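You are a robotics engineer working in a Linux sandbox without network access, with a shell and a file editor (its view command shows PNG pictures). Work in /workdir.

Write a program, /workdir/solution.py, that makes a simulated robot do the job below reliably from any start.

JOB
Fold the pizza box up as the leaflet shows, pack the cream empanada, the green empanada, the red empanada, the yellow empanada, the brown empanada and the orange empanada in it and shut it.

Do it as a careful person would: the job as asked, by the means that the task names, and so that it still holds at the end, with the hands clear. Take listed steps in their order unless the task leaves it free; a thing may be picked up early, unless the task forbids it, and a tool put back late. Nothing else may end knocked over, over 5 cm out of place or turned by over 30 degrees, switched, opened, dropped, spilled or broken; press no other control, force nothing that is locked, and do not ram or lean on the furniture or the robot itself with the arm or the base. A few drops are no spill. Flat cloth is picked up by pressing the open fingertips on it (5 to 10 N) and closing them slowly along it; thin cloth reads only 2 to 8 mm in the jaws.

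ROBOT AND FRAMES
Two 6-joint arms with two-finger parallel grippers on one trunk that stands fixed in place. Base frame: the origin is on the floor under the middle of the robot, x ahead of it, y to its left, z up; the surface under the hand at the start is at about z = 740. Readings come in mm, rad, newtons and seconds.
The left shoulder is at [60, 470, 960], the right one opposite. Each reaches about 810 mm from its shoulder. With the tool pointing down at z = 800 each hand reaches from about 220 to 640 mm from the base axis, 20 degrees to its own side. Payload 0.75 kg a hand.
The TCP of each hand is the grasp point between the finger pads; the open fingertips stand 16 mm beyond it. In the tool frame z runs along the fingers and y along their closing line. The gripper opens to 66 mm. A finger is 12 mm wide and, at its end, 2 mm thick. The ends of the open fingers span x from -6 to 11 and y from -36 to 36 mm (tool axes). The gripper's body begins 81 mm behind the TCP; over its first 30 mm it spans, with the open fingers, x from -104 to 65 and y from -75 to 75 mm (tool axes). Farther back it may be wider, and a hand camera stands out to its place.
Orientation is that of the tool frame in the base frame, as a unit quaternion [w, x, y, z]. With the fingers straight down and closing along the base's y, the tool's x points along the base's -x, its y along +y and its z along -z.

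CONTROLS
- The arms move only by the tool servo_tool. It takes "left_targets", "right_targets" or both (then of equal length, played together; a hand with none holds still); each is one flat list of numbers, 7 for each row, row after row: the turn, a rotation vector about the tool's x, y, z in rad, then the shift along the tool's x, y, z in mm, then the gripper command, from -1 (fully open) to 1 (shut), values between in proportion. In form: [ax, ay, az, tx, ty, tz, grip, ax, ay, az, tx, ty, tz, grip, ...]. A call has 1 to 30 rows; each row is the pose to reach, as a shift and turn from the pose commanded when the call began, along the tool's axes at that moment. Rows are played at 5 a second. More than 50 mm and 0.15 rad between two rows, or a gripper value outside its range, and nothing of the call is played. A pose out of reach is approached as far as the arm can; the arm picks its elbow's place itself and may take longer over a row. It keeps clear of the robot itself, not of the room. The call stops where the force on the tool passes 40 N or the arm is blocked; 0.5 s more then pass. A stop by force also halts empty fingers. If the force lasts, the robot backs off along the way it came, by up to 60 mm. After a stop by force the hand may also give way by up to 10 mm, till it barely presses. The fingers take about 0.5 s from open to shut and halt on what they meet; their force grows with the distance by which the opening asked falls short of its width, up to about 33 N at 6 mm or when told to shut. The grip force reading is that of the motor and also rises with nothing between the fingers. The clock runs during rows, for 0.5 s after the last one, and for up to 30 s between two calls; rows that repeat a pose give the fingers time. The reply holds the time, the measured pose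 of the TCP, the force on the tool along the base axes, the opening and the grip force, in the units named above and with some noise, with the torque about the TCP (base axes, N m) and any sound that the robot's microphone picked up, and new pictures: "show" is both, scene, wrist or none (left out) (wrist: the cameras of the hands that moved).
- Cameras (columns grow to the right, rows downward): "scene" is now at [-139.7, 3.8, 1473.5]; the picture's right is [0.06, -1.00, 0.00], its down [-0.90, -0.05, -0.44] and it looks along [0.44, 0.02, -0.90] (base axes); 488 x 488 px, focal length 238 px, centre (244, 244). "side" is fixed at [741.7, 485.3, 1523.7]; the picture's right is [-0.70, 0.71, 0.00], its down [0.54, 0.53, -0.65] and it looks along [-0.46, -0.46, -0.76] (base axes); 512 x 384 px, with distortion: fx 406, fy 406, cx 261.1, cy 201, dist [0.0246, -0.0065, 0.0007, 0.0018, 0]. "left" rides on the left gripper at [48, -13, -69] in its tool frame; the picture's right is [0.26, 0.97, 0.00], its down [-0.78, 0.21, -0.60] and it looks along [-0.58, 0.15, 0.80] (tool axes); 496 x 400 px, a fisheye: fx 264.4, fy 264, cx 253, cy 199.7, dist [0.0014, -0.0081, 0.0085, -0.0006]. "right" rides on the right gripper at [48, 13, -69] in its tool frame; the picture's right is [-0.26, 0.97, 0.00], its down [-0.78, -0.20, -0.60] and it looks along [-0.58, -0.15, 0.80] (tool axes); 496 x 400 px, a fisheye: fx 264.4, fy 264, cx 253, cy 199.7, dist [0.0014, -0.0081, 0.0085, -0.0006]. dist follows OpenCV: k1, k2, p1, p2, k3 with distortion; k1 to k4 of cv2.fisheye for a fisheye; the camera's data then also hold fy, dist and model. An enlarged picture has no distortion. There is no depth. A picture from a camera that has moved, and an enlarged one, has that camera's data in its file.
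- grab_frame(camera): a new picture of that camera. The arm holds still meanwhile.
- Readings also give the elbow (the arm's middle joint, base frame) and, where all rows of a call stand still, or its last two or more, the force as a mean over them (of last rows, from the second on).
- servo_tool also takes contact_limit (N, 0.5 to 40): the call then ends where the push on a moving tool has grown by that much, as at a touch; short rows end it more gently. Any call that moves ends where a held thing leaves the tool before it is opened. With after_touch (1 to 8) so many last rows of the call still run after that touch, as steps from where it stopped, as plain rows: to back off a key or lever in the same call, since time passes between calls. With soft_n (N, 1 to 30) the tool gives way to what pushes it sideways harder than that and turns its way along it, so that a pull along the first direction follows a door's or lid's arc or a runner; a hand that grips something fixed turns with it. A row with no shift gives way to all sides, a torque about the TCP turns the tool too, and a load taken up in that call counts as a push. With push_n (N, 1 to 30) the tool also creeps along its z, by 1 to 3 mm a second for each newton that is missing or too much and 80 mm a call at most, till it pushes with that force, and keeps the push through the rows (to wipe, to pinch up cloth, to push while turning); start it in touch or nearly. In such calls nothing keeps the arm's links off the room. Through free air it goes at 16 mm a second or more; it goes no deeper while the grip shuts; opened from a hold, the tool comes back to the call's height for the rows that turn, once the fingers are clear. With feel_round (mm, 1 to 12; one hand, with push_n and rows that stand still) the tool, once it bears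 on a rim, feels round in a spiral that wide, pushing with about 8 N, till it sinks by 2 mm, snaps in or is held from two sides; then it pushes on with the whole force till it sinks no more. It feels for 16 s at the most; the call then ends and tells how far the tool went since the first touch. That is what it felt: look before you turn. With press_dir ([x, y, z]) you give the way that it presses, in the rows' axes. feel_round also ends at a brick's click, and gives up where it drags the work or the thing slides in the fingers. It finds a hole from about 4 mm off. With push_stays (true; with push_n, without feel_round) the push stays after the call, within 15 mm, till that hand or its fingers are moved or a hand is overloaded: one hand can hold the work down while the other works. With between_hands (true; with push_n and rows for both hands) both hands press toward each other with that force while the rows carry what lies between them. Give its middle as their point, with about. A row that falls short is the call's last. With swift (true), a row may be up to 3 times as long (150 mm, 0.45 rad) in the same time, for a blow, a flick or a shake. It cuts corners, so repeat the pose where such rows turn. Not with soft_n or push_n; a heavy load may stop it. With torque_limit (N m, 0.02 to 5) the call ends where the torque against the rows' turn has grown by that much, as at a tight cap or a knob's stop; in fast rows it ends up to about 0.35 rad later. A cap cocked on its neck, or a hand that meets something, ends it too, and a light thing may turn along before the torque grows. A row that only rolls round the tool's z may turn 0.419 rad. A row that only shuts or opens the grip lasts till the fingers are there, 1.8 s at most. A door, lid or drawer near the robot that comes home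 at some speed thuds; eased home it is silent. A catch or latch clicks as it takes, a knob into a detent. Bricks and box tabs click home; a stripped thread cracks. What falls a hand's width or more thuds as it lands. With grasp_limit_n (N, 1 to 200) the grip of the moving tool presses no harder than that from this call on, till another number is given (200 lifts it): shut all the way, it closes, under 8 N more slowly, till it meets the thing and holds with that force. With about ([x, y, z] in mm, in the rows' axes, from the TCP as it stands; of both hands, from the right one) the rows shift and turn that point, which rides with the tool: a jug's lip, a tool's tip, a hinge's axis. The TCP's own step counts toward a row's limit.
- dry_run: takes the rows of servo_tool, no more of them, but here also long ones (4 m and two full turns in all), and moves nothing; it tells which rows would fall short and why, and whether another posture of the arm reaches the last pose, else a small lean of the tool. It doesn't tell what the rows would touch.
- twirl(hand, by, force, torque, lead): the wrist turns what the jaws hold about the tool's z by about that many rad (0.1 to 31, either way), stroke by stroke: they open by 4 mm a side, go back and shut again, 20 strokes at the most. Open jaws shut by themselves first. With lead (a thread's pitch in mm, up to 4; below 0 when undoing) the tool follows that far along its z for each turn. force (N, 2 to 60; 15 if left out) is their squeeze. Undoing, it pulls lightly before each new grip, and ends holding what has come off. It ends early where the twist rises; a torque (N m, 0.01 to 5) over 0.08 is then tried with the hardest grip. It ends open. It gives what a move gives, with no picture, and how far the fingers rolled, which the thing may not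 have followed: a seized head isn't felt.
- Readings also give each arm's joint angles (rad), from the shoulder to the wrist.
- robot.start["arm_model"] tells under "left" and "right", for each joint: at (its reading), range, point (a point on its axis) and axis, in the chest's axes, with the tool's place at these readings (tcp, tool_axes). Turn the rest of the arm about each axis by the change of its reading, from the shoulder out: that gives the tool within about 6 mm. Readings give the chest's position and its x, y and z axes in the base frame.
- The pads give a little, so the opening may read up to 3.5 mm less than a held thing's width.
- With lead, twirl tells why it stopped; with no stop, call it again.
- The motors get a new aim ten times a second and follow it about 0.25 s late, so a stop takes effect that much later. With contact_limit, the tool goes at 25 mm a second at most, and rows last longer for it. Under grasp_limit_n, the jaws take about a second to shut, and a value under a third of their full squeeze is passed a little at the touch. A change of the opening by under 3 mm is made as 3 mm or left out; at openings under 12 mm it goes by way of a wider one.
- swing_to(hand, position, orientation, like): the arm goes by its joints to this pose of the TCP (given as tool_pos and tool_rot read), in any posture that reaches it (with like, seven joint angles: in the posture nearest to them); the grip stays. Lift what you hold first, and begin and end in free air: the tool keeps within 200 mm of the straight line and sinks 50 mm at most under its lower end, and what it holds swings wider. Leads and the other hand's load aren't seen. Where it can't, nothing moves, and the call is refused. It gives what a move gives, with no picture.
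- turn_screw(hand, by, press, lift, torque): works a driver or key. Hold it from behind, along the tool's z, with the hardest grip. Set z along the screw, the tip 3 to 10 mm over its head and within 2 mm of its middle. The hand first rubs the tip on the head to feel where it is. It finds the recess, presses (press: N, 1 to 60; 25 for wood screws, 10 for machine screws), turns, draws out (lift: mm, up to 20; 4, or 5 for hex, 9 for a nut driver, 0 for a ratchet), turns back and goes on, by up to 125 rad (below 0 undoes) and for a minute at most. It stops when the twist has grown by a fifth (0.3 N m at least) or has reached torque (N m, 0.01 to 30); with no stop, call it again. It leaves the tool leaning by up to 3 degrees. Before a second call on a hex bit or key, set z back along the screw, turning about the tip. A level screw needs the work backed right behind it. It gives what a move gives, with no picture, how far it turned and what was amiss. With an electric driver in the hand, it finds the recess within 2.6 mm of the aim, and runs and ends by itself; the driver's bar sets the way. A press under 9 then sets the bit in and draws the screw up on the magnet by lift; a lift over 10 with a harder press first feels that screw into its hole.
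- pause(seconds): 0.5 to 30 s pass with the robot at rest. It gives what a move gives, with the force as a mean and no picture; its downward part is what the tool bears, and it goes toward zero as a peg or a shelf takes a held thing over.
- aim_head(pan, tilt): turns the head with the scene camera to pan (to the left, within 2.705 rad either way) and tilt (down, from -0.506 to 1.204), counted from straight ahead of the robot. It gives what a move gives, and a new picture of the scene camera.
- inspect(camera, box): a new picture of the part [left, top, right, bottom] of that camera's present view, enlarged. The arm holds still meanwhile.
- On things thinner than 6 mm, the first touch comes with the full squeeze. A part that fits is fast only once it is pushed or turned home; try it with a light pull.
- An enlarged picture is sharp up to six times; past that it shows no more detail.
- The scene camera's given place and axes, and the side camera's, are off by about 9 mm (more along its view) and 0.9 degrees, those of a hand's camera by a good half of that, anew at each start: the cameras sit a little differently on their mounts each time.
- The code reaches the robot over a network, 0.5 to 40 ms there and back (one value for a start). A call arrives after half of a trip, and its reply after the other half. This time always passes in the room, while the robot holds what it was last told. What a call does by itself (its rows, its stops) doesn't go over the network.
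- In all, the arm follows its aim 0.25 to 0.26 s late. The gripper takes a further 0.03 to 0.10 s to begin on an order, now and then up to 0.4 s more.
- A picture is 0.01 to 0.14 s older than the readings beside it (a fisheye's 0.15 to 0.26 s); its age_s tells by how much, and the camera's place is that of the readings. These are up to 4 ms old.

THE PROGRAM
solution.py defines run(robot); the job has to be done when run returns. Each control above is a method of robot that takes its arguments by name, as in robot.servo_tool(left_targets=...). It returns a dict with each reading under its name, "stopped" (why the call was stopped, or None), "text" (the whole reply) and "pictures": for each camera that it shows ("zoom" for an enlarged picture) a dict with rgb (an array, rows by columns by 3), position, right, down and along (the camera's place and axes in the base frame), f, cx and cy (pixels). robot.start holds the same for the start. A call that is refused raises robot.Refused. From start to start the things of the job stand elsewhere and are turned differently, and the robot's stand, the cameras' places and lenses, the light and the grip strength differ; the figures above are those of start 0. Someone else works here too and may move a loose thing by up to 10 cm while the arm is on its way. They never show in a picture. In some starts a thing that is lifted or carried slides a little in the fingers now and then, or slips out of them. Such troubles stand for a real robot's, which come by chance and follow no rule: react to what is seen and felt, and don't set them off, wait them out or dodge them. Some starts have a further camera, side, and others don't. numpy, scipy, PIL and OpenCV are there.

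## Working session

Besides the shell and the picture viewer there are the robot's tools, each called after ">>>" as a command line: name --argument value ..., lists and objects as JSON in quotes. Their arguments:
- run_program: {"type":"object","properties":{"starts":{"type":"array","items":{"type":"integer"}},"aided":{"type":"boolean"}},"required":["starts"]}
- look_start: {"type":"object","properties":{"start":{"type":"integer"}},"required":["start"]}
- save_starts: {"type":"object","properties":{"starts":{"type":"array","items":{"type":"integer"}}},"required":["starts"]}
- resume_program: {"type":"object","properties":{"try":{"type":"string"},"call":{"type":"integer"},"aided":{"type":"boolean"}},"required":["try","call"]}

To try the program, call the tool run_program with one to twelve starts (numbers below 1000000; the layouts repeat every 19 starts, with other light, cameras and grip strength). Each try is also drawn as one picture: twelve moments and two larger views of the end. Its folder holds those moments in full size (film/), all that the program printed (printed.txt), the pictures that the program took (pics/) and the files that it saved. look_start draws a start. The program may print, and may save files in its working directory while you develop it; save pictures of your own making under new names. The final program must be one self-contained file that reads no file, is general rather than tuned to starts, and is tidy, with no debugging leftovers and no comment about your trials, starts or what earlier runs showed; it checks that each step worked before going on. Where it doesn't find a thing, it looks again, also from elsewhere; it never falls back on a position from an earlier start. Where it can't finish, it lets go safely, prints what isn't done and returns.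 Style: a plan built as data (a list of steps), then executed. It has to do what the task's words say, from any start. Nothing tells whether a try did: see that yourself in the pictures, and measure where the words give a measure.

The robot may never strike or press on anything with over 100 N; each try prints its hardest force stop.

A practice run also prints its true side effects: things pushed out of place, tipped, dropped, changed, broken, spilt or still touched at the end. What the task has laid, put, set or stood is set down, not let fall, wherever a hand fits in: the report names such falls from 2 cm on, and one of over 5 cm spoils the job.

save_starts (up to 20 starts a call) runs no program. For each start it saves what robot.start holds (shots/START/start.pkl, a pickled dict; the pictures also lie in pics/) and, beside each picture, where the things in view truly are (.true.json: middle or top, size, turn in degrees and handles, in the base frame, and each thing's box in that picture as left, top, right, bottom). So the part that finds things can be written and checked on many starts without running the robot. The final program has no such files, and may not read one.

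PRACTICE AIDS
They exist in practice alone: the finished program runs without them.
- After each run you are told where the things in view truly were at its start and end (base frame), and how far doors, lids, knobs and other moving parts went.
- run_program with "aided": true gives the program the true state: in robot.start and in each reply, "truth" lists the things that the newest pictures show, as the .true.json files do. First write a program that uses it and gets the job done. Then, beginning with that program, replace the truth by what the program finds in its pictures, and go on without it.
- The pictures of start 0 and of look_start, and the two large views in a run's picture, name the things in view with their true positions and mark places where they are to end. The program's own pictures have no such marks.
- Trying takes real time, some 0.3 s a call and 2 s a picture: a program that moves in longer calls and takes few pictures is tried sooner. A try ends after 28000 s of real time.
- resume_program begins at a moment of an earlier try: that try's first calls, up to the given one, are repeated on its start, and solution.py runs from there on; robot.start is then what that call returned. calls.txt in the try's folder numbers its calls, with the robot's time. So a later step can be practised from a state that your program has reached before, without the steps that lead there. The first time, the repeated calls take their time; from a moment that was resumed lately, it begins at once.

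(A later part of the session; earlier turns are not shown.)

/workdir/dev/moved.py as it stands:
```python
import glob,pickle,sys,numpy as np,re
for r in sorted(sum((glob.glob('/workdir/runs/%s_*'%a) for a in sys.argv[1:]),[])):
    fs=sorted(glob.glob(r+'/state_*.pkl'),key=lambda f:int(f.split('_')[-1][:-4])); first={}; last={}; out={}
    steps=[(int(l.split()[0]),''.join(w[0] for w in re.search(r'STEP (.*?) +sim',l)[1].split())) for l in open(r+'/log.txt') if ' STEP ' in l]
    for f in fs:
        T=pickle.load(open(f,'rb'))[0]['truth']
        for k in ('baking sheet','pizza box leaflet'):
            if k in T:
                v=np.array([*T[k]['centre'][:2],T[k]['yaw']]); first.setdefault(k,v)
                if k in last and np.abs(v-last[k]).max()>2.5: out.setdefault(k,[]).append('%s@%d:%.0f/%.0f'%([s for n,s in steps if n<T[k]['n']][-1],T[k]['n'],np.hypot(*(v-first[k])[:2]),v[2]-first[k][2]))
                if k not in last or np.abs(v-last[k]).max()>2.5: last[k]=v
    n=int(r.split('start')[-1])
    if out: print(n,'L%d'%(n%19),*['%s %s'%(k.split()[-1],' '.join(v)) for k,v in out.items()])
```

```bash
cd /workdir; python3 dev/moved.py 166; grep -n "TROUBLE" runs/166_*/log.txt | grep -v "lid does not stay shut" | cut -c1-150; echo; grep "far wing" runs/166_start207/log.txt | cut -c1-250 | head -30; echo; grep -n "nudge\|STEP" runs/166_start198/log.txt | cut -c1-160 | head -30
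```

```text
190 L0 sheet ltnfe@320:11/-3 leaflet ttfbei@496:7/2
193 L3 leaflet ptoe@1090:6/1
197 L7 sheet ctiw@473:10/2
198 L8 sheet dtbcots@45:5/0 mrbts@75:47/-1 stl@1279:53/-2
200 L10 sheet stl1@1289:3/-1
201 L11 leaflet ttfbei@421:22/4
203 L13 sheet ptge@1237:4/1
runs/166_start191/log.txt:82:277 TROUBLE the near front ear does not stay up
runs/166_start191/log.txt:118:405 TROUBLE the near front ear does not stay up
runs/166_start193/log.txt:69:196 TROUBLE the far side does not stay up
runs/166_start199/log.txt:175:551 TROUBLE the front wall does not stay up
runs/166_start200/log.txt:197:655 TROUBLE the front wall does not stay up
runs/166_start201/log.txt:330:972 TROUBLE the green empanada has slipped
runs/166_start201/log.txt:345:1008 TROUBLE the red empanada is not where it was
runs/166_start203/log.txt:195:619 TROUBLE the front wall does not stay up
runs/166_start203/log.txt:206:657 TROUBLE the front wall does not stay up
runs/166_start207/log.txt:279:850 TROUBLE the far wing does not stay up
runs/166_start207/log.txt:315:987 TROUBLE the far wing does not stay up
runs/166_start207/log.txt:351:1121 TROUBLE the far wing does not stay up
runs/166_start207/log.txt:387:1255 TROUBLE the far wing does not stay up
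runs/166_start207/log.txt:423:1389 TROUBLE the far wing does not stay up
runs/166_start207/log.txt:459:1523 TROUBLE the far wing does not stay up

695 STEP bend the far wing up  sim 1090 real 1859 [375 -123 7 t0] fs=89 ns=89 front=90 top=81 inner=98 back=21 ffe=90 nfe=90 fbe=88 nbe=94
723 far wing w7.8 g6 to 112 w7.8 g6 F[ 5.  0. -1.] => 36 [380 -109 -4 t0] fs=89' ns=89' fw=38 front=90 top=81 inner=98 back=22 ffe=90 nfe=90 fbe=88' nbe=94'
723 STEP fold the far wing in  sim 1132 real 1919 [380 -109 -4 t0] fs=89 ns=89 fw=38 front=90 top=81 inner=98 back=21 ffe=90 nfe=90 fbe=88 nbe=94
746 far wing flatten to 153 d25 w10/13 g2 F 8,17/s-0,2 10,14/s-1,2 5,24/s-4,0 10,21/s-5,-1 10,19/s-4,-1 => 0 [373 -109 -4 t0] fs=89' ns=89' fw=84 front=90 top=81 inner=98 back=17 lid=-2 ffe=90 nfe=90 fbe=88' nbe=94'
767 far wing c -1.5:0.57 w61 g6 F-1,22 |4 w-19 g0 F8,29 => 0 [375 -109 -4 t0] fs=89' ns=89' fw=84 front=90 top=81 inner=98 back=16 lid=-2 ffe=90 nfe=90 fbe=88' nbe=94'
788 far wing c -1.5:0.94 w60 g0 F2,23 |4 w-19 g0 F8,30 => 0 [376 -109 -4 t0] fs=89' ns=89' fw=84 front=90 top=81 inner=98 back=17 lid=-2 ffe=90 nfe=90 fbe=88' nbe=94'
809 far wing c -1.5:1.10 w62 g0 F1,23 |4 w-19 g0 F8,30 => 0 [377 -108 -4 t0] fs=89' ns=89' fw=84 front=90 top=81 inner=98 back=16 lid=-2 ffe=90 nfe=90 fbe=88' nbe=94'
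829 far wing c -2.2:0.49 w62 g7 F0,20 |4 w-19 g0 F9,28 => 0 [378 -108 -4 t0] fs=89' ns=89' fw=84 front=90 top=81 inner=98 back=16 lid=-2 ffe=90 nfe=90 fbe=88' nbe=94'
850 far wing c -1.5:1.12 w59 g0 F2,21 |4 w-22 g0 F9,29 => 0 [377 -108 -4 t0] fs=89' ns=89' fw=84 front=90 top=81 inner=98 back=16 lid=-2 ffe=90 nfe=90 fbe=88' nbe=94'
850 TROUBLE the far wing does not stay up
850 STEP fold the far wing in 1 sim 1307 real 2212 [377 -108 -4 t0] fs=89 ns=89 fw=84 front=90 top=81 inner=98 back=16 lid=-2 ffe=90 nfe=90 fbe=88 nbe=94
881 far wing c -1.5:1.03 w62 g0 F1,24 |4 w-17 g0 F8,30 => 0 [378 -108 -4 t0] fs=89 ns=89' fw=84 front=90' top=81' inner=98' back=16 lid=-2 ffe=90' nfe=90' fbe=88 nbe=94
903 far wing c -1.5:1.10 w59 g0 F2,22 |4 w-22 g0 F9,28 => 0 [378 -108 -4 t0] fs=89' ns=89' fw=84 front=90' top=81' inner=98' back=16 lid=-2 ffe=90' nfe=90' fbe=88 nbe=94
924 far wing c -1.5:0.90 w59 g1 F1,23 |4 w-22 g0 F7,30 => 0 [378 -108 -5 t0] fs=89' ns=89' fw=84 front=90' top=81' inner=98' back=16 lid=-2 ffe=90' nfe=90' fbe=88 nbe=94
945 far wing c -1.5:1.11 w60 g1 F1,23 |4 w-18 g0 F8,29 => 0 [379 -108 -5 t0] fs=89' ns=89' fw=84 front=90' top=81' inner=98' back=16 lid=-2 ffe=90' nfe=90' fbe=88 nbe=94
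966 far wing c -1.5:0.77 w61 g1 F1,25 |4 w-19 g0 F7,28 => 0 [379 -107 -5 t0] fs=89 ns=89' fw=84 front=90' top=81' inner=98' back=16 lid=-2 ffe=90' nfe=90' fbe=88 nbe=94
987 far wing c -1.5:1.08 w60 g1 F1,24 |4 w-21 g0 F8,30 => 0 [379 -107 -5 t0] fs=89' ns=89' fw=84 front=90' top=81' inner=98' back=16 lid=-2 ffe=90' nfe=90' fbe=88 nbe=94
987 TROUBLE the far wing does not stay up
987 STEP fold the far wing in 2 sim 1487 real 2559 [379 -107 -5 t0] fs=89 ns=89 fw=84 front=90 top=81 inner=98 back=16 lid=-2 ffe=90 nfe=90 fbe=88 nbe=94
1016 far wing c -1.5:0.76 w60 g1 F1,25 |4 w-21 g0 F7,27 => 0 [379 -107 -5 t0] fs=89' ns=89' fw=84 front=90' top=81' inner=98' back=16 lid=-2 ffe=90' nfe=90' fbe=88 nbe=94
1037 far wing c -1.5:0.92 w61 g1 F1,22 |4 w-20 g0 F9,31 => 0 [379 -107 -5 t0] fs=89 ns=89' fw=84 front=90' top=81' inner=98' back=16 lid=-2 ffe=90' nfe=90' fbe=88 nbe=94
1058 far wing c -1.5:1.04 w60 g1 F1,21 |4 w-19 g0 F9,32 => 0 [380 -106 -5 t0] fs=89 ns=89' fw=84 front=90' top=81' inner=98' back=16 lid=-2 ffe=90' nfe=90' fbe=88 nbe=94
1079 far wing c -1.5:1.13 w60 g1 F2,24 |4 w-21 g0 F8,29 => 0 [379 -106 -5 t0] fs=89 ns=89' fw=84 front=90' top=81' inner=98' back=16 lid=-2 ffe=90' nfe=90' fbe=88 nbe=94
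1100 far wing c -1.5:0.79 w61 g6 F1,21 |4 w-20 g0 F7,31 => 0 [380 -106 -5 t0] fs=89 ns=89' fw=84 front=90' top=81' inner=98' back=16 lid=-2 ffe=90' nfe=90' fbe=88 nbe=94
1121 far wing c -1.5:0.92 w60 g0 F2,23 |4 w-21 g0 F9,29 => 0 [379 -106 -5 t0] fs=89 ns=89' fw=84 front=90' top=81' inner=98' back=16 lid=-2 ffe=90' nfe=90' fbe=88 nbe=94
1121 TROUBLE the far wing does not stay up
1121 STEP fold the far wing in 3 sim 1661 real 2914 [379 -106 -5 t0] fs=89 ns=89 fw=84 front=90 top=81 inner=98 back=16 lid=-2 ffe=90 nfe=90 fbe=88 nbe=94
1150 far wing c -1.5:0.94 w60 g0 F2,22 |4 w-18 g0 F9,28 => 0 [378 -106 -5 t0] fs=89 ns=89' fw=84 front=90' top=81' inner=98' back=16 lid=-2 ffe=90' nfe=90' fbe=88 nbe=94
1171 far wing c -1.5:0.89 w61 g5 F0,22 |4 w-17 g0 F10,28 => 0 [378 -106 -5 t0] fs=89 ns=89' fw=84 front=90' top=81' inner=98' back=16 lid=-2 ffe=90' nfe=90' fbe=88 nbe=94
1192 far wing c -1.5:1.16 w62 g0 F3,23 |4 w-19 g0 F7,30 => 0 [378 -106 -5 t0] fs=89 ns=89' fw=84 front=90' top=81' inner=98' back=16 lid=-2 ffe=90' nfe=90' fbe=88 nbe=94

1:2 STEP find the blank  sim 1 real 2 [410 -341 -7 t0]
6:19 STEP draw the blank clear of the sheet  sim 25 real 57 [410 -341 -7 t0]
11:51 STEP make room beside the sheet  sim 62 real 137 [393 -380 -6 t0]
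12:55 nudge [ 420. -155.  740.] -8 0.0
13:67 nudge [ 420. -155.  740.] 30.0 23.75102336976475
14:79 nudge [ 420. -155.  740.] 44.24897663023525 39.806476301671765
15:80 STEP lift the far back ear  sim 98 real 184 [394 -380 -6 t0]
24:111 STEP start the far side  sim 141 real 249 [392 -373 -5 t0] fbe=16
33:140 STEP raise the far side  sim 184 real 317 [388 -375 -5 t0] fs=14 fbe=21
59:225 STEP lift the near front ear  sim 337 real 544 [387 -380 2 t0] fs=89 ffe=-19 fbe=-19
71:269 STEP start the near side  sim 402 real 636 [422 -352 2 t0] fs=89 ffe=-19 nfe=16 fbe=-19
80:296 STEP raise the near side  sim 440 real 693 [431 -349 4 t0] fs=89 ns=15 ffe=-19 nfe=21 fbe=-19
112:398 STEP turn the near front ear in  sim 609 real 1002 [441 -350 -1 t0] fs=88 ns=91 ffe=-18 nfe=-29 fbe=-19 nbe=-29
121:419 STEP turn the near back ear in  sim 644 real 1059 [437 -354 1 t0] fs=88 ns=84 ffe=-18 nfe=74 fbe=-19 nbe=-27
133:453 STEP turn the far back ear in  sim 697 real 1147 [473 -520 2 t0] fs=88 ns=82 ffe=-18 nfe=74 fbe=-19 nbe=74
145:484 STEP turn the far front ear in  sim 744 real 1217 [448 -519 2 t0] fs=83 ns=82 ffe=-18 nfe=74 fbe=68 nbe=74
154:504 STEP crease the inner wall  sim 776 real 1268 [443 -522 2 t0] fs=85 ns=82 ffe=66 nfe=74 fbe=67 nbe=74
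166:547 STEP fold the inner wall up  sim 844 real 1389 [319 -343 4 t0] fs=85 ns=82 inner=19 ffe=66 nfe=74 fbe=67 nbe=74
185:615 STEP raise the front wall  sim 954 real 1586 [322 -344 5 t0] fs=85 ns=82 top=3 inner=75 ffe=66 nfe=73 fbe=67 nbe=74
197:661 STEP roll the front wall over  sim 1015 real 1690 [333 -314 5 t0] fs=76 ns=80 front=29 top=3 inner=75 ffe=66 nfe=74 fbe=67 nbe=74
221:735 STEP tuck the far back ear in  sim 1129 real 1904 [334 -282 3 t0] fs=89 ns=89 front=89 top=83 inner=96 ffe=90 nfe=90 fbe=67 nbe=74
230:754 STEP tuck the near back ear in  sim 1158 real 1954 [345 -287 3 t0] fs=89 ns=89 front=89 top=83 inner=96 ffe=90 nfe=90 fbe=89 nbe=74
242:785 STEP bend the back wall up  sim 1208 real 2040 [367 -245 1 t0] fs=89 ns=89 front=89 top=83 inner=96 ffe=90 nfe=90 fbe=88 nbe=93
257:841 STEP raise the back wall  sim 1297 real 2184 [351 -243 7 t0] fs=90 ns=89 front=89 top=83 inner=96 back=12 ffe=90 nfe=90 fbe=87 nbe=92
266:863 STEP bend the far wing up  sim 1338 real 2256 [347 -241 7 t0] fs=90 ns=89 flap=11 front=89 top=83 inner=96 back=16 lid=11 ffe=90 nfe=90 fbe=87 nbe=92
278:890 STEP fold the far wing in  sim 1385 real 2353 [399 -226 -11 t2] fs=90 ns=89 fw=38 flap=10 front=90 top=83 inner=96 back=17 lid=11 ffe=90 nfe=90 fbe=87 n
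298:958 STEP bend the near wing up  sim 1508 real 2621 [373 -336 8 t0] fs=90 ns=89 fw=103 flap=10 front=90 top=83 inner=96 back=13 lid=4 ffe=90 nfe=90 fbe=87 nb
307:973 STEP fold the near wing in  sim 1537 real 2678 [357 -329 11 t0] fs=90 ns=89 fw=103 nw=49 flap=10 front=90 top=83 inner=96 back=14 lid=7 ffe=90 nfe=90 fb
316:994 STEP fold the flap in  sim 1572 real 2755 [356 -328 11 t0] fs=90 ns=89 fw=103 nw=90 flap=10 front=90 top=83 inner=96 back=13 lid=4 ffe=90 nfe=90 fbe=87 
325:1009 STEP slide the box to the sheet  sim 1601 real 2808 [351 -332 12 t0] fs=90 ns=89 fw=103 nw=90 flap=58 front=90 top=83 inner=96 back=13 lid=6 ffe=90 nfe
```

```bash
cd /workdir; for r in runs/166_*; do echo $r $(grep "tuck ->\|is_shut" $r/log.txt | sed 's/^[0-9]* //; s/\[[^]]*\]//; s/back=[0-9]*//; s/flap=[0-9]*//' | tr '\n' '|' | cut -c1-300); done; echo; for b in 161 166; do for r in runs/${b}_*; do echo $r $(grep "wing flatten" $r/log.txt | sed -E 's/^[0-9]* (.).* wing flatten to ([0-9]+) d([0-9]+).*=> ([0-9]+).*/\1:\2,d\3>\4/' | head -12| tr '\n' ' '); done; done
```

```text
runs/166_start190 is_shut 7 -> False gap 164.0 ' lid=-2' |tuck -> True gap -1.7|tuck -> True gap -0.7|is_shut 1.5 -> True gap -1.4 lid=94' |is_shut 7 -> True gap -1.5 ' lid=94' |is_shut 1.5 -> True gap 0.0 lid=94 |
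runs/166_start191 is_shut 7 -> False gap 165.9 lid=-2 |tuck -> True gap 0.2|tuck -> True gap -1.0|is_shut 1.5 -> True gap -1.4 lid=94' |is_shut 7 -> True gap -0.6 ' lid=94' '|is_shut 1.5 -> True gap -1.2 lid=94 |
runs/166_start193 is_shut 7 -> False gap 166.0 ' lid=-3' |tuck -> True gap -1.2|tuck -> True gap -0.8|is_shut 1.5 -> True gap 0.0 lid=94' |is_shut 7 -> True gap -1.1 ' lid=94' |is_shut 1.5 -> True gap -0.3 lid=94 |
runs/166_start194 is_shut 7 -> False gap 172.7 lid=-3 |tuck -> True gap -1.4|tuck -> True gap -1.0|is_shut 1.5 -> True gap -0.7 lid=94' |is_shut 7 -> True gap -1.1 ' lid=94' |is_shut 1.5 -> True gap -1.0 lid=94 |
runs/166_start195 is_shut 7 -> False gap 166.0 lid=-2 |tuck -> True gap -1.4|tuck -> True gap -0.1|is_shut 1.5 -> True gap -1.7 lid=94' |is_shut 7 -> True gap -1.8 ' lid=94' '|is_shut 1.5 -> True gap -1.5 lid=94 |
runs/166_start197 is_shut 7 -> False gap 165.3 lid=-3 |tuck -> True gap -1.9|tuck -> True gap -1.7|is_shut 1.5 -> True gap -1.3 lid=94' |is_shut 7 -> True gap -1.3 ' lid=94' '|is_shut 1.5 -> True gap -1.2 lid=94 |
runs/166_start198 is_shut 7 -> False gap 161.3 lid=6 |tuck -> True gap -4.1|tuck -> True gap -3.7|is_shut 1.5 -> True gap -5.9 lid=94' |is_shut 7 -> True gap -5.6 lid=94' '|is_shut 1.5 -> True gap -4.7 lid=94 |
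runs/166_start199 is_shut 7 -> False gap 165.6 ' lid=-2' |tuck -> True gap -0.7|tuck -> True gap -1.2|is_shut 1.5 -> True gap -1.3 lid=94' |is_shut 7 -> True gap -1.2 ' lid=94' |is_shut 1.5 -> True gap -0.7 lid=94 |
runs/166_start200 is_shut 7 -> False gap 163.6 lid=-2 |tuck -> True gap -2.0|tuck -> True gap -1.3|is_shut 1.5 -> True gap -1.5 lid=94' |is_shut 7 -> True gap -1.7 ' lid=94' '|is_shut 1.5 -> True gap -1.4 lid=94 |
runs/166_start201 is_shut 7 -> False gap 166.0 lid=-3 |tuck -> True gap -0.5|tuck -> True gap -0.9|is_shut 1.5 -> True gap -1.9 lid=94 |is_shut 7 -> True gap -1.5 ' lid=94' '|is_shut 1.5 -> True gap -1.4 lid=94 |
runs/166_start203 is_shut 7 -> False gap 158.5 lid=5 |tuck -> True gap -2.5|tuck -> True gap -2.9|is_shut 1.5 -> True gap -3.2 lid=94' |is_shut 7 -> True gap -2.3 lid=94' '|is_shut 1.5 -> True gap -3.0 lid=94 |
runs/166_start207

runs/161_start156 f:162,d32>93 n:156,d28>90
runs/161_start157 f:152,d25>84 f:155,d47>103 n:163,d33>94
runs/161_start159 f:153,d25>88 n:161,d32>92
runs/161_start160 f:162,d32>92 n:158,d29>91
runs/161_start161 f:160,d31>94 n:159,d30>92
runs/161_start163 f:160,d31>91 n:163,d33>94
runs/161_start164 f:153,d25>86 f:155,d47>103 n:158,d29>84 n:155,d47>104
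runs/161_start165 f:161,d32>93 n:157,d28>92
runs/161_start166 f:156,d28>91 n:163,d33>94
runs/161_start168 f:155,d27>89 n:164,d34>92
runs/161_start169 f:159,d30>90 n:162,d32>94
runs/161_start170 f:157,d28>90 n:160,d31>93
runs/166_start190 f:161,d32>93 n:160,d31>90
runs/166_start191 f:156,d27>89 n:155,d27>87
runs/166_start193 f:155,d27>90 n:158,d29>92
runs/166_start194 f:161,d31>94 n:154,d26>89
runs/166_start195 f:160,d31>93 n:164,d34>94
runs/166_start197 f:161,d32>94 n:156,d27>87 n:155,d47>105
runs/166_start198 f:152,d25>84 f:155,d47>102 n:160,d31>90
runs/166_start199 f:160,d31>93 n:160,d31>91
runs/166_start200 f:159,d30>92 n:162,d32>96
runs/166_start201 f:155,d27>88 n:162,d32>94
runs/166_start203 f:161,d31>96 n:159,d30>92
runs/166_start207 f:153,d25>0
```

```bash
cd /workdir; cat src/b_see.py | sed -n 1,215p; ls dev; sed -n 238,252p runs/166_start207/log.txt | cut -c1-150; python3 dev/m.py 166_start207 3 560 744-746 850-856
```

```text
# ---------------------------------------------------------------- the blank: origin on its floor, y toward the front wall

# name: parent, a point of the crease, the way out from the crease, outline
PANELS = {
    'floor': (None, None, None, [(-101.4, -106.6), (101.4, -106.6), (101.4, 106.6), (-101.4, 106.6)]),
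    'front': ('floor', (0, 106.6), 90, [(102, 106.6), (102, 154.7), (-102, 154.7), (-102, 106.6)]),
    'top': ('front', (0, 154.7), 90, [(99, 154.7), (99, 161.4), (-99, 161.4), (-99, 154.7)]),
    'inner': ('top', (0, 161.4), 90, [(99, 161.4), (96.5, 207.3), (-96.5, 207.3), (-99, 161.4)]),
    'back': ('floor', (0, -106.6), -90, [(102, -106.6), (102, -155), (-102, -155), (-102, -106.6)]),
    'lid': ('back', (0, -155), -90, [(97, -155), (97, -358), (-97, -358), (-97, -155)]),
    'flap': ('lid', (0, -358), -90, [(92.5, -358), (81, -398), (-81, -398), (-92.5, -358)]),
}
for _side, _e in (('far', 1), ('near', -1)):
    for _name, _parent, _point, _way, _outline in (
            ('side', 'floor', (101.4, 0), 90 - 90 * _e, [(101.4, 103.1), (149, 103.1), (149, -103.1), (101.4, -103.1)]),
            ('front ear', _side + ' side', (0, 103.1), 90, [(105, 103.1), (105, 163), (138, 163), (148, 142), (148, 103.1)]),
            ('back ear', _side + ' side', (0, -103.1), -90, [(105, -103.1), (105, -158), (138, -158), (148, -139), (148, -103.1)]),
            ('wing', 'lid', (97, 0), 90 - 90 * _e, [(97, -161), (114, -171), (137, -204), (137, -337), (97, -351)])):
        PANELS[f'{_side} {_name}'] = (_parent, (_point[0] * _e, _point[1]), _way, [(x * _e, y) for x, y in _outline])


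def panel_frames(angles):
    """The turn and shift that take each panel from the flat blank to its folded place."""
    frames = {'floor': (np.eye(3), np.zeros(3))}
    for name, (parent, point, way, _) in PANELS.items():
        if parent:
            (R, t), Q, p = frames[parent], turn(rz(way) @ -Y, angles.get(name, 0)), vec(*point, -CARD / 2)
            frames[name] = (R @ Q, R @ (p - Q @ p) + t)
    return frames


def lineage(name):
    return [name] + lineage(PANELS[name][0]) if name else []


def blank_pieces():
    """The creases, cut edges and slots in short pieces: the panel of each, the one across it, its middle and its run."""
    lines = [('floor', 'floor', (37.5 * e, 100), (74.5 * e, 100)) for e in (1, -1)]
    for name, (parent, _, _, outline) in PANELS.items():
        if parent:
            lines.append((parent, name, outline[-1], outline[0]))
            for a, b in zip(outline, outline[1:]):
                middle = (vec(*a) + b) / 2
                if not any(p == name and abs((middle - q) @ rz(way)[:2, 0]) < .1 for p, q, way, _ in PANELS.values()):
                    lines.append((name, name, a, b))
    pieces = []
    for owner, other, a, b in lines:
        a, b = vec(*a, -CARD / 2), vec(*b, -CARD / 2)
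        n = int(round(norm(b - a) / 12))
        pieces += [(owner, other, a + (b - a) * (i + .5) / n, (b - a) / n) for i in range(n)]
    return (np.array(column) for column in zip(*pieces))


OWNERS, OTHERS, MIDDLES, RUNS = blank_pieces()


def folded_pieces(frames):
    R, t = (np.array([frames[name][k] for name in OWNERS]) for k in (0, 1))
    return np.einsum('nij,nj->ni', R, MIDDLES) + t, np.einsum('nij,nj->ni', R, RUNS)


def hidden(points, eye, frames):
    """Which of the pieces lie behind another panel."""
    result = np.zeros(len(points), bool)
    for name, (R, t) in frames.items():
        a, e = ((p - t) @ R + Z * CARD / 2 for p in (points, eye))
        k = a[:, 2] / (a[:, 2] - e[2] + 1e-9)
        outline = np.array(PANELS[name][3])
        run, to = np.roll(outline, -1, 0) - outline, (a + (e - a) * k[:, None])[:, None, :2] - outline
        side = run[:, 0] * to[..., 1] - run[:, 1] * to[..., 0]
        result |= (k * norm(e - a) > 2) & (k < 1) & ((side > 0).all(1) | (side < 0).all(1)) & (OWNERS != name) & (OTHERS != name)
    return result


# ---------------------------------------------------------------- pictures

WAYS = 16


def blurred(image, width):
    return cv2.GaussianBlur(image, (0, 0), width)


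def disc(size):
    return cv2.getStructuringElement(cv2.MORPH_ELLIPSE, (size, size))


class View:
    """A picture whose camera's given place is put right by a turn and a shift."""

    def __init__(self, picture, shift=np.zeros(3), Q=np.eye(3)):
        self.camera, self.rgb = picture, np.ascontiguousarray(picture['rgb'])
        self.R = Q @ Rotation.from_matrix(np.array([picture[k] for k in ('right', 'down', 'along')]).T).as_matrix()
        self.p = Q @ picture['position'] + shift
        self.log = np.log(self.rgb.astype(np.float32) + 16)

    def pixels(self, points):
        camera = self.camera
        x, y, z = np.moveaxis((points - self.p) @ self.R, -1, 0)
        if camera.get('model') == 'fisheye':
            r = np.hypot(x, y) + 1e-9
            t = np.arctan2(r, z)
            k = t * np.polyval([*camera['dist'][::-1], 1], np.minimum(t * t, 2)) / r
        else:
            k = 1 / np.maximum(z, 1)
        return np.stack([camera['cx'] + camera['f'] * x * k, camera['cy'] + camera.get('fy', camera['f']) * y * k], -1) - .5

    def sample(self, image, points):
        """What the image shows at these points of the room."""
        return cv2.remap(image, self.pixels(points).astype(np.float32), None, cv2.INTER_LINEAR)

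    def lit(self):
        """Where the picture is not covered by the black robot."""
        light = blurred(self.rgb.max(2), 1)
        return cv2.morphologyEx((light > .42 * np.percentile(light, 70)).astype(np.float32), cv2.MORPH_CLOSE, disc(9))

    def tones(self):
        """How much lighter, redder and yellower than the table each pixel is."""
        tones = self.log @ np.array([(1 / 3, 1 / 3, 1 / 3), (1, -1, 0), (.5, .5, -1)], np.float32).T
        return tones - np.median(tones[(tones[..., 2] > np.percentile(tones[..., 2], 90) / 2) & (self.lit > 0)], 0)

    def lines(self):
        """How much each pixel looks like an edge or a crease: by tolerance (1, 2, 4, 8 and 16 pixels) and direction."""
        grey, tint = self.log.mean(2), self.log[..., 0] - self.log[..., 2]
        steps = [np.gradient(blurred(image, width) - blurred(image, 3.5)) for image, width in ((grey * 3.5, .9), (tint * 4, 1.3))]
        dips = [[np.gradient(g) for g in np.gradient(blurred(grey, width) * width ** 2 * gain)] for width, gain in ((1.1, 7), (2.6, 3))]
        responses, (v, u) = [], np.mgrid[-12:13, -12:13]
        for way in np.arange(WAYS) * 180 / WAYS:
            s, c = cosd(way), -sind(way)
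            kernel = np.exp(-(u * s - v * c) ** 2 / 60 - (u * c + v * s) ** 2 / .5)
            across = [s * dv + c * du for dv, du in steps] + [s * s * h[0][0] + 2 * s * c * h[0][1] + c * c * h[1][1] for h in dips]
            a, b, fine, wide = (cv2.filter2D(image.astype(np.float32), -1, kernel / kernel.sum()) for image in across)
            responses.append(np.maximum(np.abs(a) + np.abs(b), np.maximum(fine, wide)) ** 2)
        maps = [np.array(responses) / (blurred(cv2.dilate(np.max(responses, 0), disc(9)), 2) + .045 ** 2)]
        for size in (3, 3, 5, 9, 17):
            maps.append([blurred(cv2.dilate(np.minimum(image, 1), disc(size)), size / 5) for image in maps[-1]])
        return np.maximum(np.array(maps[1:]), .3 * (1 - self.lit))


def mount_error(view, pose):
    """How far the hand camera sits from its given place (tool axes), from the outline of the fingertips."""
    corners = np.array([(14.8, 9.5, -4), (10.5, .3, 15.6), (.3, 0, 16), (-3.5, 0, -4)]) + Y * pose.w / 2
    edges = np.array([np.linspace(a, b, 8)[1:-1] for a, b in zip(corners, corners[1:])])
    edges = pose.p + np.concatenate([edges, edges * (1, -1, 1)]) @ pose.R.T
    at = view.pixels(edges)
    out = (at[:, -1] - at[:, 0])[:, ::-1] * (1, -1)
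    within = np.repeat(view.pixels(pose.p + np.array([(6, e * (pose.w / 2 + 1), 6) for e in (1, -1)]) @ pose.R.T), 3, 0)
    out *= (np.sign(((at.mean(1) - within) * out).sum(1)) / norm(out))[:, None]
    best = np.zeros(3)
    for span, count, blur in ((20, 33, 2), (2.5, 21, .8)):
        grey = cv2.GaussianBlur(view.rgb.mean(2).astype(np.float32), (0, 0), blur)
        shifts = best + np.stack(np.meshgrid(*[np.linspace(-span, span, count)] * 3), -1).reshape(-1, 3)
        at = view.pixels(edges - (shifts @ pose.R.T)[:, None, None])
        inside, outside = (map_coordinates(grey, np.moveaxis(at + e * blur * out[:, None], -1, 0)[::-1], order=1) for e in (-1, 1))
        scores = np.sqrt(np.maximum(outside - inside, 0) / np.percentile(grey, 65)).mean(2)
        best, worst_edge = shifts[scores.mean(1).argmax()], scores[scores.mean(1).argmax()].min()
    return best, worst_edge


class Sketch:
    """The lines of the blank that one camera would see, were the blank at c with the axes B."""

    def __init__(self, view, c, B, angles, without=()):
        frames, eye = panel_frames(angles), (view.p - c) @ B
        middle, run = folded_pieces(frames)
        at, ahead = (view.pixels(c + p @ B.T) for p in (middle, middle + run))
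        wanted = np.isin(OWNERS, [name for name in PANELS if not set(lineage(name)) & set(without)])
        self.seen = wanted & ~hidden(middle, eye, frames) & ((at > 4) & (at < vec(*view.lit.shape[::-1]) - 5)).all(1)
        self.view, self.c, self.B, self.angles, self.middle = view, c, B, angles, middle[self.seen]
        self.points, at, along = c + self.middle @ B.T, at[self.seen], (ahead - at)[self.seen]
        self.way = np.round(bearing(along.T) / 180 * WAYS).astype(int) % WAYS
        self.normal = along[:, ::-1] * (-1, 1) / norm(along)[:, None]
        self.scale = np.maximum(view.camera['f'] / norm(self.middle - eye), .7)
        to = at[:, None] - at
        alike = (np.abs(self.normal @ self.normal.T) > .95) * np.exp(-((to * self.normal).sum(2) / self.scale / 4) ** 2)
        crowd = (alike * np.maximum(1 - np.abs((to * along).sum(2)) / norm(along) ** 2, 0)).sum(0)
        self.weight = np.minimum(norm(along) / self.scale / 12, 1) / crowd

    def read(self, at, tolerance):
        level = np.clip(np.round(np.log2(tolerance * self.scale)).astype(int), 0, 4)
        u, v = np.moveaxis(np.clip(np.round(at).astype(int), 0, np.array(self.view.lit.shape[::-1]) - 1), -1, 0)
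        return self.view.lines[level, self.way, v, u]

    def merit(self):
        return self.weight @ (self.read(self.view.pixels(self.points), 1.2) - .33)

    def match(self):
        at = self.view.pixels(self.points)
        weight = self.weight * map_coordinates(self.view.lit, at.T[::-1], order=1)
        return weight @ self.read(at, 1.2) / (weight.sum() + 3)

    def align(self, pivot, loose, sigma, spent, tries, tolerances):
        """Draws the most promising of the tried changes to the picture's lines; returns the one that ends best."""
        bends = np.array([(folded_pieces(panel_frames({**self.angles, name: self.angles.get(name, 0) + 1}))[0][self.seen]
                           - self.middle) @ self.B.T for name in loose]).reshape(len(loose), *self.points.shape)

        def pixels(changes):
            Q = Rotation.from_rotvec(changes[:, 3:6], degrees=True).as_matrix()
            return self.view.pixels((self.points - pivot + np.tensordot(changes[:, 6:], bends, 1)) @ Q.transpose(0, 2, 1)
                                    + pivot + changes[:, None, :3])

        def merit(changes, tolerance):
            return self.read(pixels(changes), tolerance) @ self.weight - .4 * (((changes + spent) / sigma) ** 2).sum(1)
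        J = ((pixels(np.eye(len(sigma))) - self.view.pixels(self.points)) * self.normal).sum(2) / self.scale
        tries = tries[np.argsort(-np.concatenate([merit(part, tolerances[0]) for part in np.array_split(tries, 8)]))[:40]]
        for tolerance in np.repeat(tolerances, 3):
            at = pixels(tries)
            low, middle, high = (self.read(at + self.normal * (e * tolerance * self.scale)[:, None], tolerance) ** 2 for e in (-1.3, 0, 1.3))
            weight = self.weight * (low + middle + high) / (low + middle + high + .3) / (tolerance ** 2 + 2)
            H = (J * weight[:, None]) @ J.T + np.diag(sigma ** -2.)
            pull = (weight * 1.6 * tolerance * (high - low) / (low + middle + high + .01)) @ J.T - (tries + spent) / sigma ** 2
cal.py
clk.py
core.py
e.sh
e1.py
e10.py
e11.py
e12.py
e13.py
e2.py
e3.py
e4.py
e5.py
e6.py
e7.py
e8.py
e9.py
ed.py
final.sh
fit.py
fitlib.py
fits.py
fits2.py
g.py
hooks.py
j.sh
k.sh
kin.py
l.sh
last.py
lib0.py
m.py
map.py
maps.py
mk.sh
moved.py
names.py
off.py
off2.py
ov.py
p1.py
p2.py
p3.py
p4.py
p5.py
p6.py
p7.py
packsim.py
plansim.py
prim.py
q.sh
rec.py
red.py
refit.py
s.py
s1.py
see.py
t.py
t1.py
t10.py
t11.py
t12.py
t13.py
t14.py
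t15.py
t2.py
t3.py
t4.py
t5.py
t6.py
t7.py
t8.py
t9.py
tl.sh
top.py
u1.py
u2.py
u3.py
w1.py
wm.py
x0.py
x1.py
x2.py
x3.py
x4.py
711    track 0.72  [ 327. -128.] 7 err [-4.1  0.8] 0.2
713    look right 0.65  [1.3 0.5 2.5] [ 1.6  0.2 -1.3]
713    measure back 20/21
721    track 0.73  [ 376. -109.] -3 err [-4.2  0.5] 0.5
723    look right 0.62  [0.5 1.  2.1] [ 1.6  0.3 -1.1]
723    measure fw 36/38 back 20/22
723 far wing w7.8 g6 to 112 w7.8 g6 F[ 5.  0. -1.] => 36 [380 -109 -4 t0] fs=89' ns=89' fw=38 front=90 top=81 inner=98 back=22 ffe=90 nfe=90 fbe=88' n
723 STEP fold the far wing in  sim 1132 real 1919 [380 -109 -4 t0] fs=89 ns=89 fw=38 front=90 top=81 inner=98 back=21 ffe=90 nfe=90 fbe=88 nbe=94
723 arranged [ 375.8 -108.5   -3.5] strain 0.0 crowd 0.0
726    track 0.71  [ 376. -108.] -4 err [-4.2  0.7] 0.5
728    look right 0.64  [-2.3 -4.2  0.9] [ 0.9 -0.8 -1.6]
731    look right 0.59  [-0.8 -4.4  0.4] [ 0.8  0.2 -2.3]
744    track 0.73  [ 370. -109.] -4 err [-3.3  0.4] 0.1
746    look right 0.59  [ 5.7 -3.6  0.6] [ 0.9 -0.3 -0.5]
746    measure fw 0/84 BAD
/workdir/runs/166_start207 4
```

View /workdir/tmp/m.png

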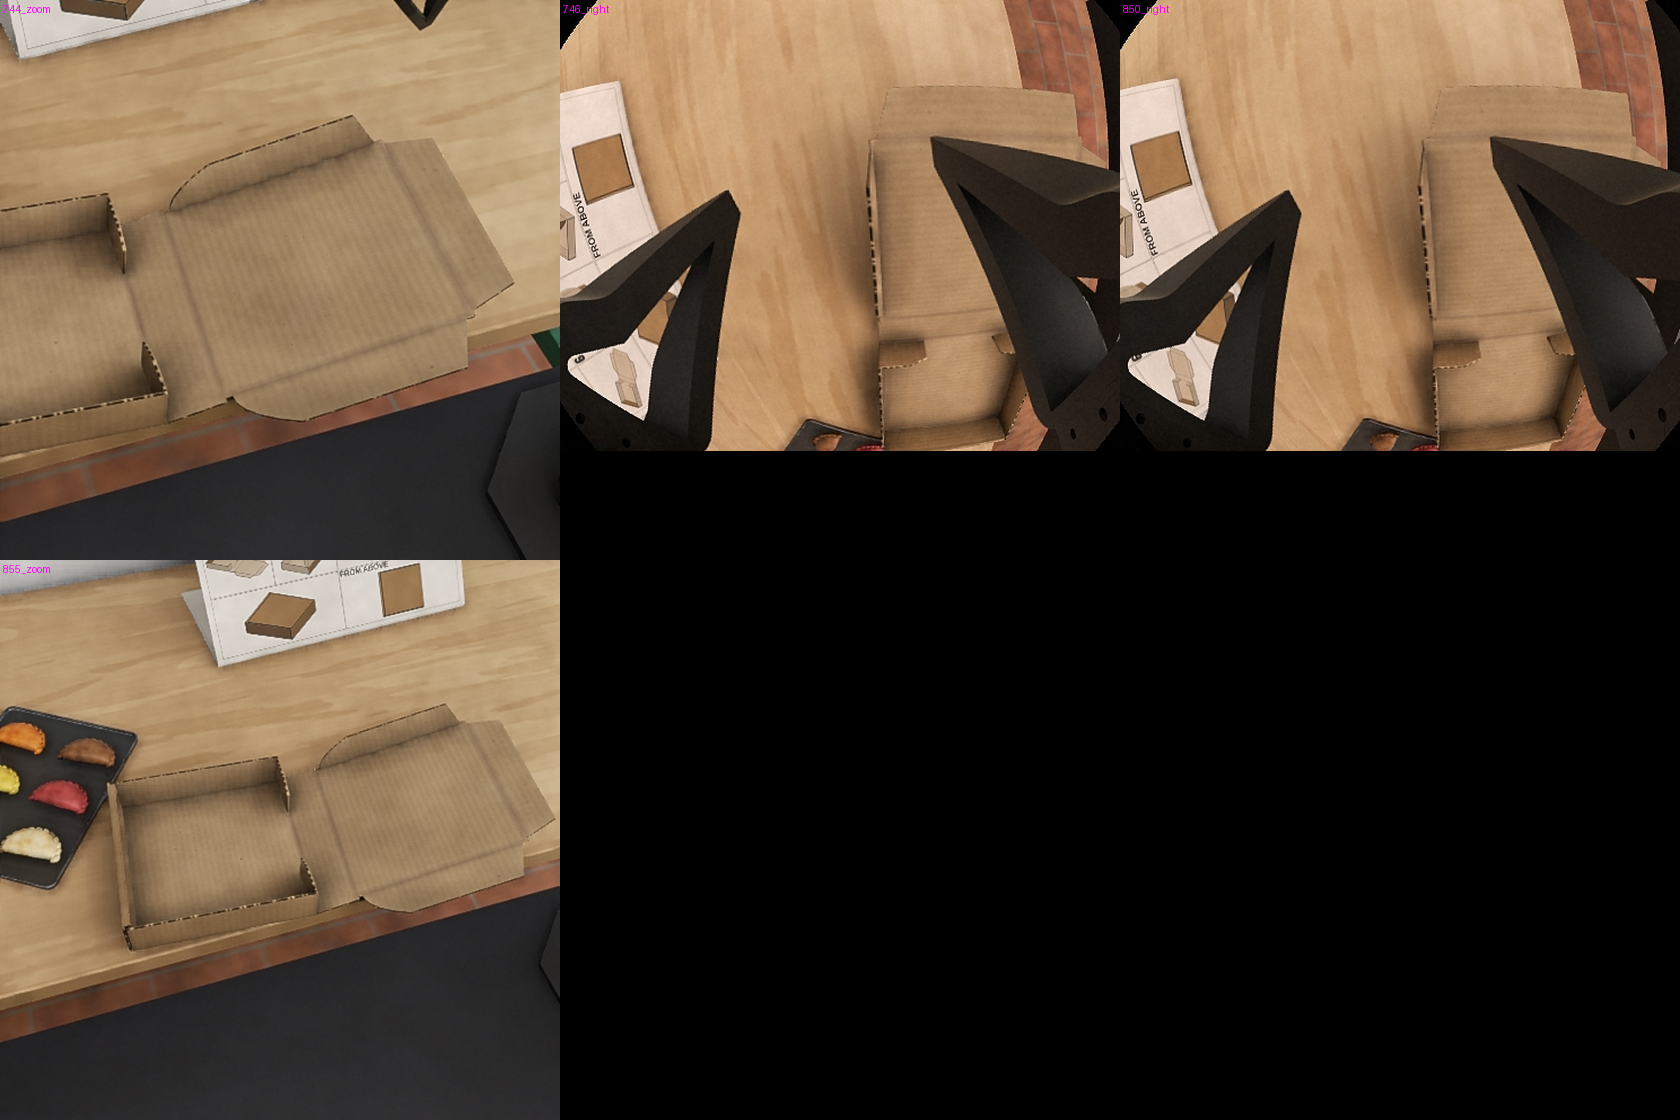

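```bash
cd /workdir; cat dev/rec.py; cat dev/wm.py | head -40; sed -n 215,280p src/b_see.py; nproc; grep -h "measure.*BAD" runs/16[016]_*/log.txt | grep -v "flap [0-9]*/[0-9]* BAD$" | cut -c1-120 | sort | awk '{$1="";print}' | sort | uniq -c | sort -rn | head -30
```

```text
"""offline access to recorded fits and measures"""
exec(open('/workdir/dev/off2.py').read())
import json,os,sys
from PIL import Image,ImageDraw
def records(run):
    f=open(run+'/recs.pkl','rb')
    while True:
        try: yield pickle.load(f)
        except Exception: return
@functools.lru_cache(None)
def files(run):
    allp=sorted(glob.glob(f'{run}/pics/*.png'),key=lambda f:int(os.path.basename(f).split('_')[0]))
    return dict(zip(open(run+'/pics.txt').read().split()[::-1],allp[::-1]))
def camera(run,name):
    f=files(run)[name]; cam=json.load(open(f[:-4]+'.json')); cam['rgb']=np.array(Image.open(f).convert('RGB')); cam['file']=name; return cam
def view_of(run,rec):
    v=View(camera(run,rec[0])); v.p,v.R=rec[1],rec[2]; return v
def sketch_of(run,rec,without=()): return Sketch(view_of(run,rec),*rec[3:6],without)
def overlay(k,text='',S=480):
    im=Image.fromarray(k.view.rgb); z=S/im.width; im=im.resize((S,int(im.height*z))); d=ImageDraw.Draw(im)
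    at=k.view.pixels(k.points); r=k.read(at,1.2)
    for (u,v),q in zip(at*z,r): d.ellipse((u-1.3,v-1.3,u+1.3,v+1.3),fill=(0,255,0) if q>.4 else (255,0,0))
    d.text((3,3),text,fill=(255,0,255)); return im
def montage(ims,cols=3):
    w,h=max(i.width for i in ims),max(i.height for i in ims); M=Image.new('RGB',(cols*w,h*((len(ims)+cols-1)//cols)))
    for i,im in enumerate(ims): M.paste(im,(i%cols*w,i//cols*h))
    M.save('/workdir/tmp/m.png')
def R_(name): return sorted(glob.glob('/workdir/runs/%s*'%name))[-1]
def _back(v):
    if isinstance(v, tuple) and len(v) == 3 and isinstance(v[0], str) and v[0] == '#':
        o = object.__new__(globals()[v[1]]); vars(o).update(_back(v[2])); return o
    if isinstance(v, (list, tuple)): return type(v)(_back(x) for x in v)
    if isinstance(v, dict): return {k: _back(x) for k, x in v.items()}
    return v
def load(name,n):
    f=min(glob.glob(R_(name)+'/state_*.pkl'),key=lambda f:abs(int(f.split('_')[-1][:-4])-n)); box.head=object.__new__(Head)
    for o,p in zip((rig,rig.left,rig.right,box,box.head),pickle.load(open(f,'rb'))): vars(o).update(_back(p))
    return int(f.split('_')[-1][:-4])
exec(open('/workdir/dev/rec.py').read())
from multiprocessing import Pool
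def work(run):
    out=[]
    for r in records(run):
        if r[0]=='measure' and any('wing' in k for k in r[3]):
            _,n,ks,d,T,A=r; name=[k for k in d if 'wing' in k][0]
            if d[name][0]<=0: continue
            box.doubts=dict(d); box.doubts[name]=(0,115)
            a=box.best_angles(*[sketch_of(run,k) for k in ks])
            out.append('%s%.0f,%.0f/%s'%(name[0],A[name],a[name],T[name] and round(T[name])))
    return run.split('/')[-1]+' '+' '.join(out)
with Pool(4) as p:
    for l in p.map(work,sorted(glob.glob('/workdir/runs/15[25]_*'))): print(l)
            pull = (weight * 1.6 * tolerance * (high - low) / (low + middle + high + .01)) @ J.T - (tries + spent) / sigma ** 2
            tries = tries + np.linalg.solve(H, pull[..., None])[..., 0]
        return tries[merit(tries, tolerances[-1]).argmax()]


def fit_blank(view, c, B, angles, pivot, spread, loose, without, count):
    """Moves and folds the model till it matches the picture.

    spread is the doubt in the pose (three shifts, three turns about the pivot), loose that in single creases."""
    sigma = vec(*spread, *loose.values())
    spent, tries = 0 * sigma, np.random.default_rng(0).normal(size=(count, len(sigma))) * sigma
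    for tolerances in ((10, 5, 2.5, 1.2)[int(spread[0] < 8):], (2.5, 1.2)):
        change = Sketch(view, c, B, angles, without).align(pivot, loose, sigma, spent, tries, tolerances)
        spent, tries, Q = spent + change, tries[:16] / np.maximum(sigma, 4), expr(np.radians(change[3:6]))
        c, B = pivot + Q @ (c - pivot) + change[:3], Q @ B
        angles = {**angles, **{name: angles.get(name, 0) + more for name, more in zip(loose, change[6:])}}
    return Sketch(view, c, B, angles, without)


def grid(xs, ys, z):
    return np.stack(np.meshgrid(xs, ys, [z], indexing='ij'), -1)[:, :, 0].astype(float)


COLOURS = {'cream': (.21, -.09, -.09), 'green': (-.2, -.25, .21), 'red': (-.33, .57, .05),
           'yellow': (.02, -.06, .43), 'brown': (-.36, .19, .19), 'orange': (-.2, .25, .56)}


def half_moon(points, way):
    """How deep these points, counted from an empanada's middle, lie within its outline."""
    u, v, _ = np.moveaxis(points @ rz(way), -1, 0)
    return np.minimum(v + 20.5, 38.5 - np.hypot(u, v + 17))


def spot(view, colour, near, within, ways=range(0, 360, 5)):
    """The best half moon of this colour about a place: how well it fits, its middle and the way of its straight edge."""
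    span = np.arange(-within - 48, within + 49, 2)
    places = grid(near[0] + span, near[1] + span, TABLE + 10)
    alike = np.exp(-(((view.sample(view.tones, places) - COLOURS[colour]) * (.35, 1, 1)) ** 2).sum(2) / .035).astype(np.float32)
    best = (-1, near, 0)
    for way in ways:
        depth = half_moon(grid(*[np.arange(-48, 49, 2)] * 2, 0), way)
        inside, ring = np.clip(depth, 0, 2), np.clip(4 - np.abs(depth + 4), 0, 2)
        scores = cv2.matchTemplate(alike, (inside / inside.sum() - ring / ring.sum()).astype(np.float32), cv2.TM_CCORR)
        if scores.max() > best[0]:
            best = (scores.max(), places[24:, 24:][np.unravel_index(scores.argmax(), scores.shape)], way)
    return best


class Table:
    """A map of the bare table top."""

    CORNER, CELL, NEAR_STRIP, RIGHT_STRIP = vec(0, -1200), 5, 290, -620

    def __init__(self, view, known):
        places = grid(np.arange(0, 1000, self.CELL), np.arange(-1200, 700, self.CELL), TABLE)
        tones, on_card = view.sample(blurred(view.tones, .7) + 9, places), norm(places - known) < 90
        light, red, yellow = np.moveaxis(tones - np.median(tones[on_card], 0), -1, 0)
        wood = (light > -.3) & (np.abs(red - .3 * yellow + .04) < .1) & (np.abs(yellow) < .2)
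        parts = cv2.connectedComponents(cv2.morphologyEx(cv2.medianBlur(wood.astype(np.uint8), 5), cv2.MORPH_OPEN, disc(21)))[1]
        bare = (cv2.dilate((parts == np.bincount(parts[on_card]).argmax()).astype(np.uint8), disc(5)) > 0) & (wood | (parts > 0))
        self.maps = [self.CELL * (distance_transform_edt(part) - distance_transform_edt(~part))
                     for part in (bare, bare | (places[..., 0] < self.NEAR_STRIP) | (places[..., 1] < self.RIGHT_STRIP))]

    def room(self, points, overhang=False):
        """How far these points are from other things and from the table's edges, but for the near and the right one if they may overhang."""
        return map_coordinates(self.maps[overhang], np.moveaxis((points[..., :2] - self.CORNER) / self.CELL, -1, 0), order=1, mode='nearest')
2
     34  measure fw 0/84 BAD
      2  measure fw 1/84 BAD
      1  measure fs 65/69 ffe 5/-0 fbe 17/10 BAD
      1  measure fs 60/64 ffe 4/-1 fbe 16/9 BAD
      1  measure front 82/92 BAD inner 78/74
      1  measure front 80/92 BAD inner 97/89
      1  measure front 80/92 BAD inner 90/81
      1  measure front 8/0 BAD inner 72/79 ffe 69/70 nfe 71/73
      1  measure front 79/90 BAD inner 86/84
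      1  measure front 77/88 BAD inner 84/83
      1  measure flap 66/58 BAD back 15/16
      1  measure back 78/87 BAD lid 98/? flap 107/102
```

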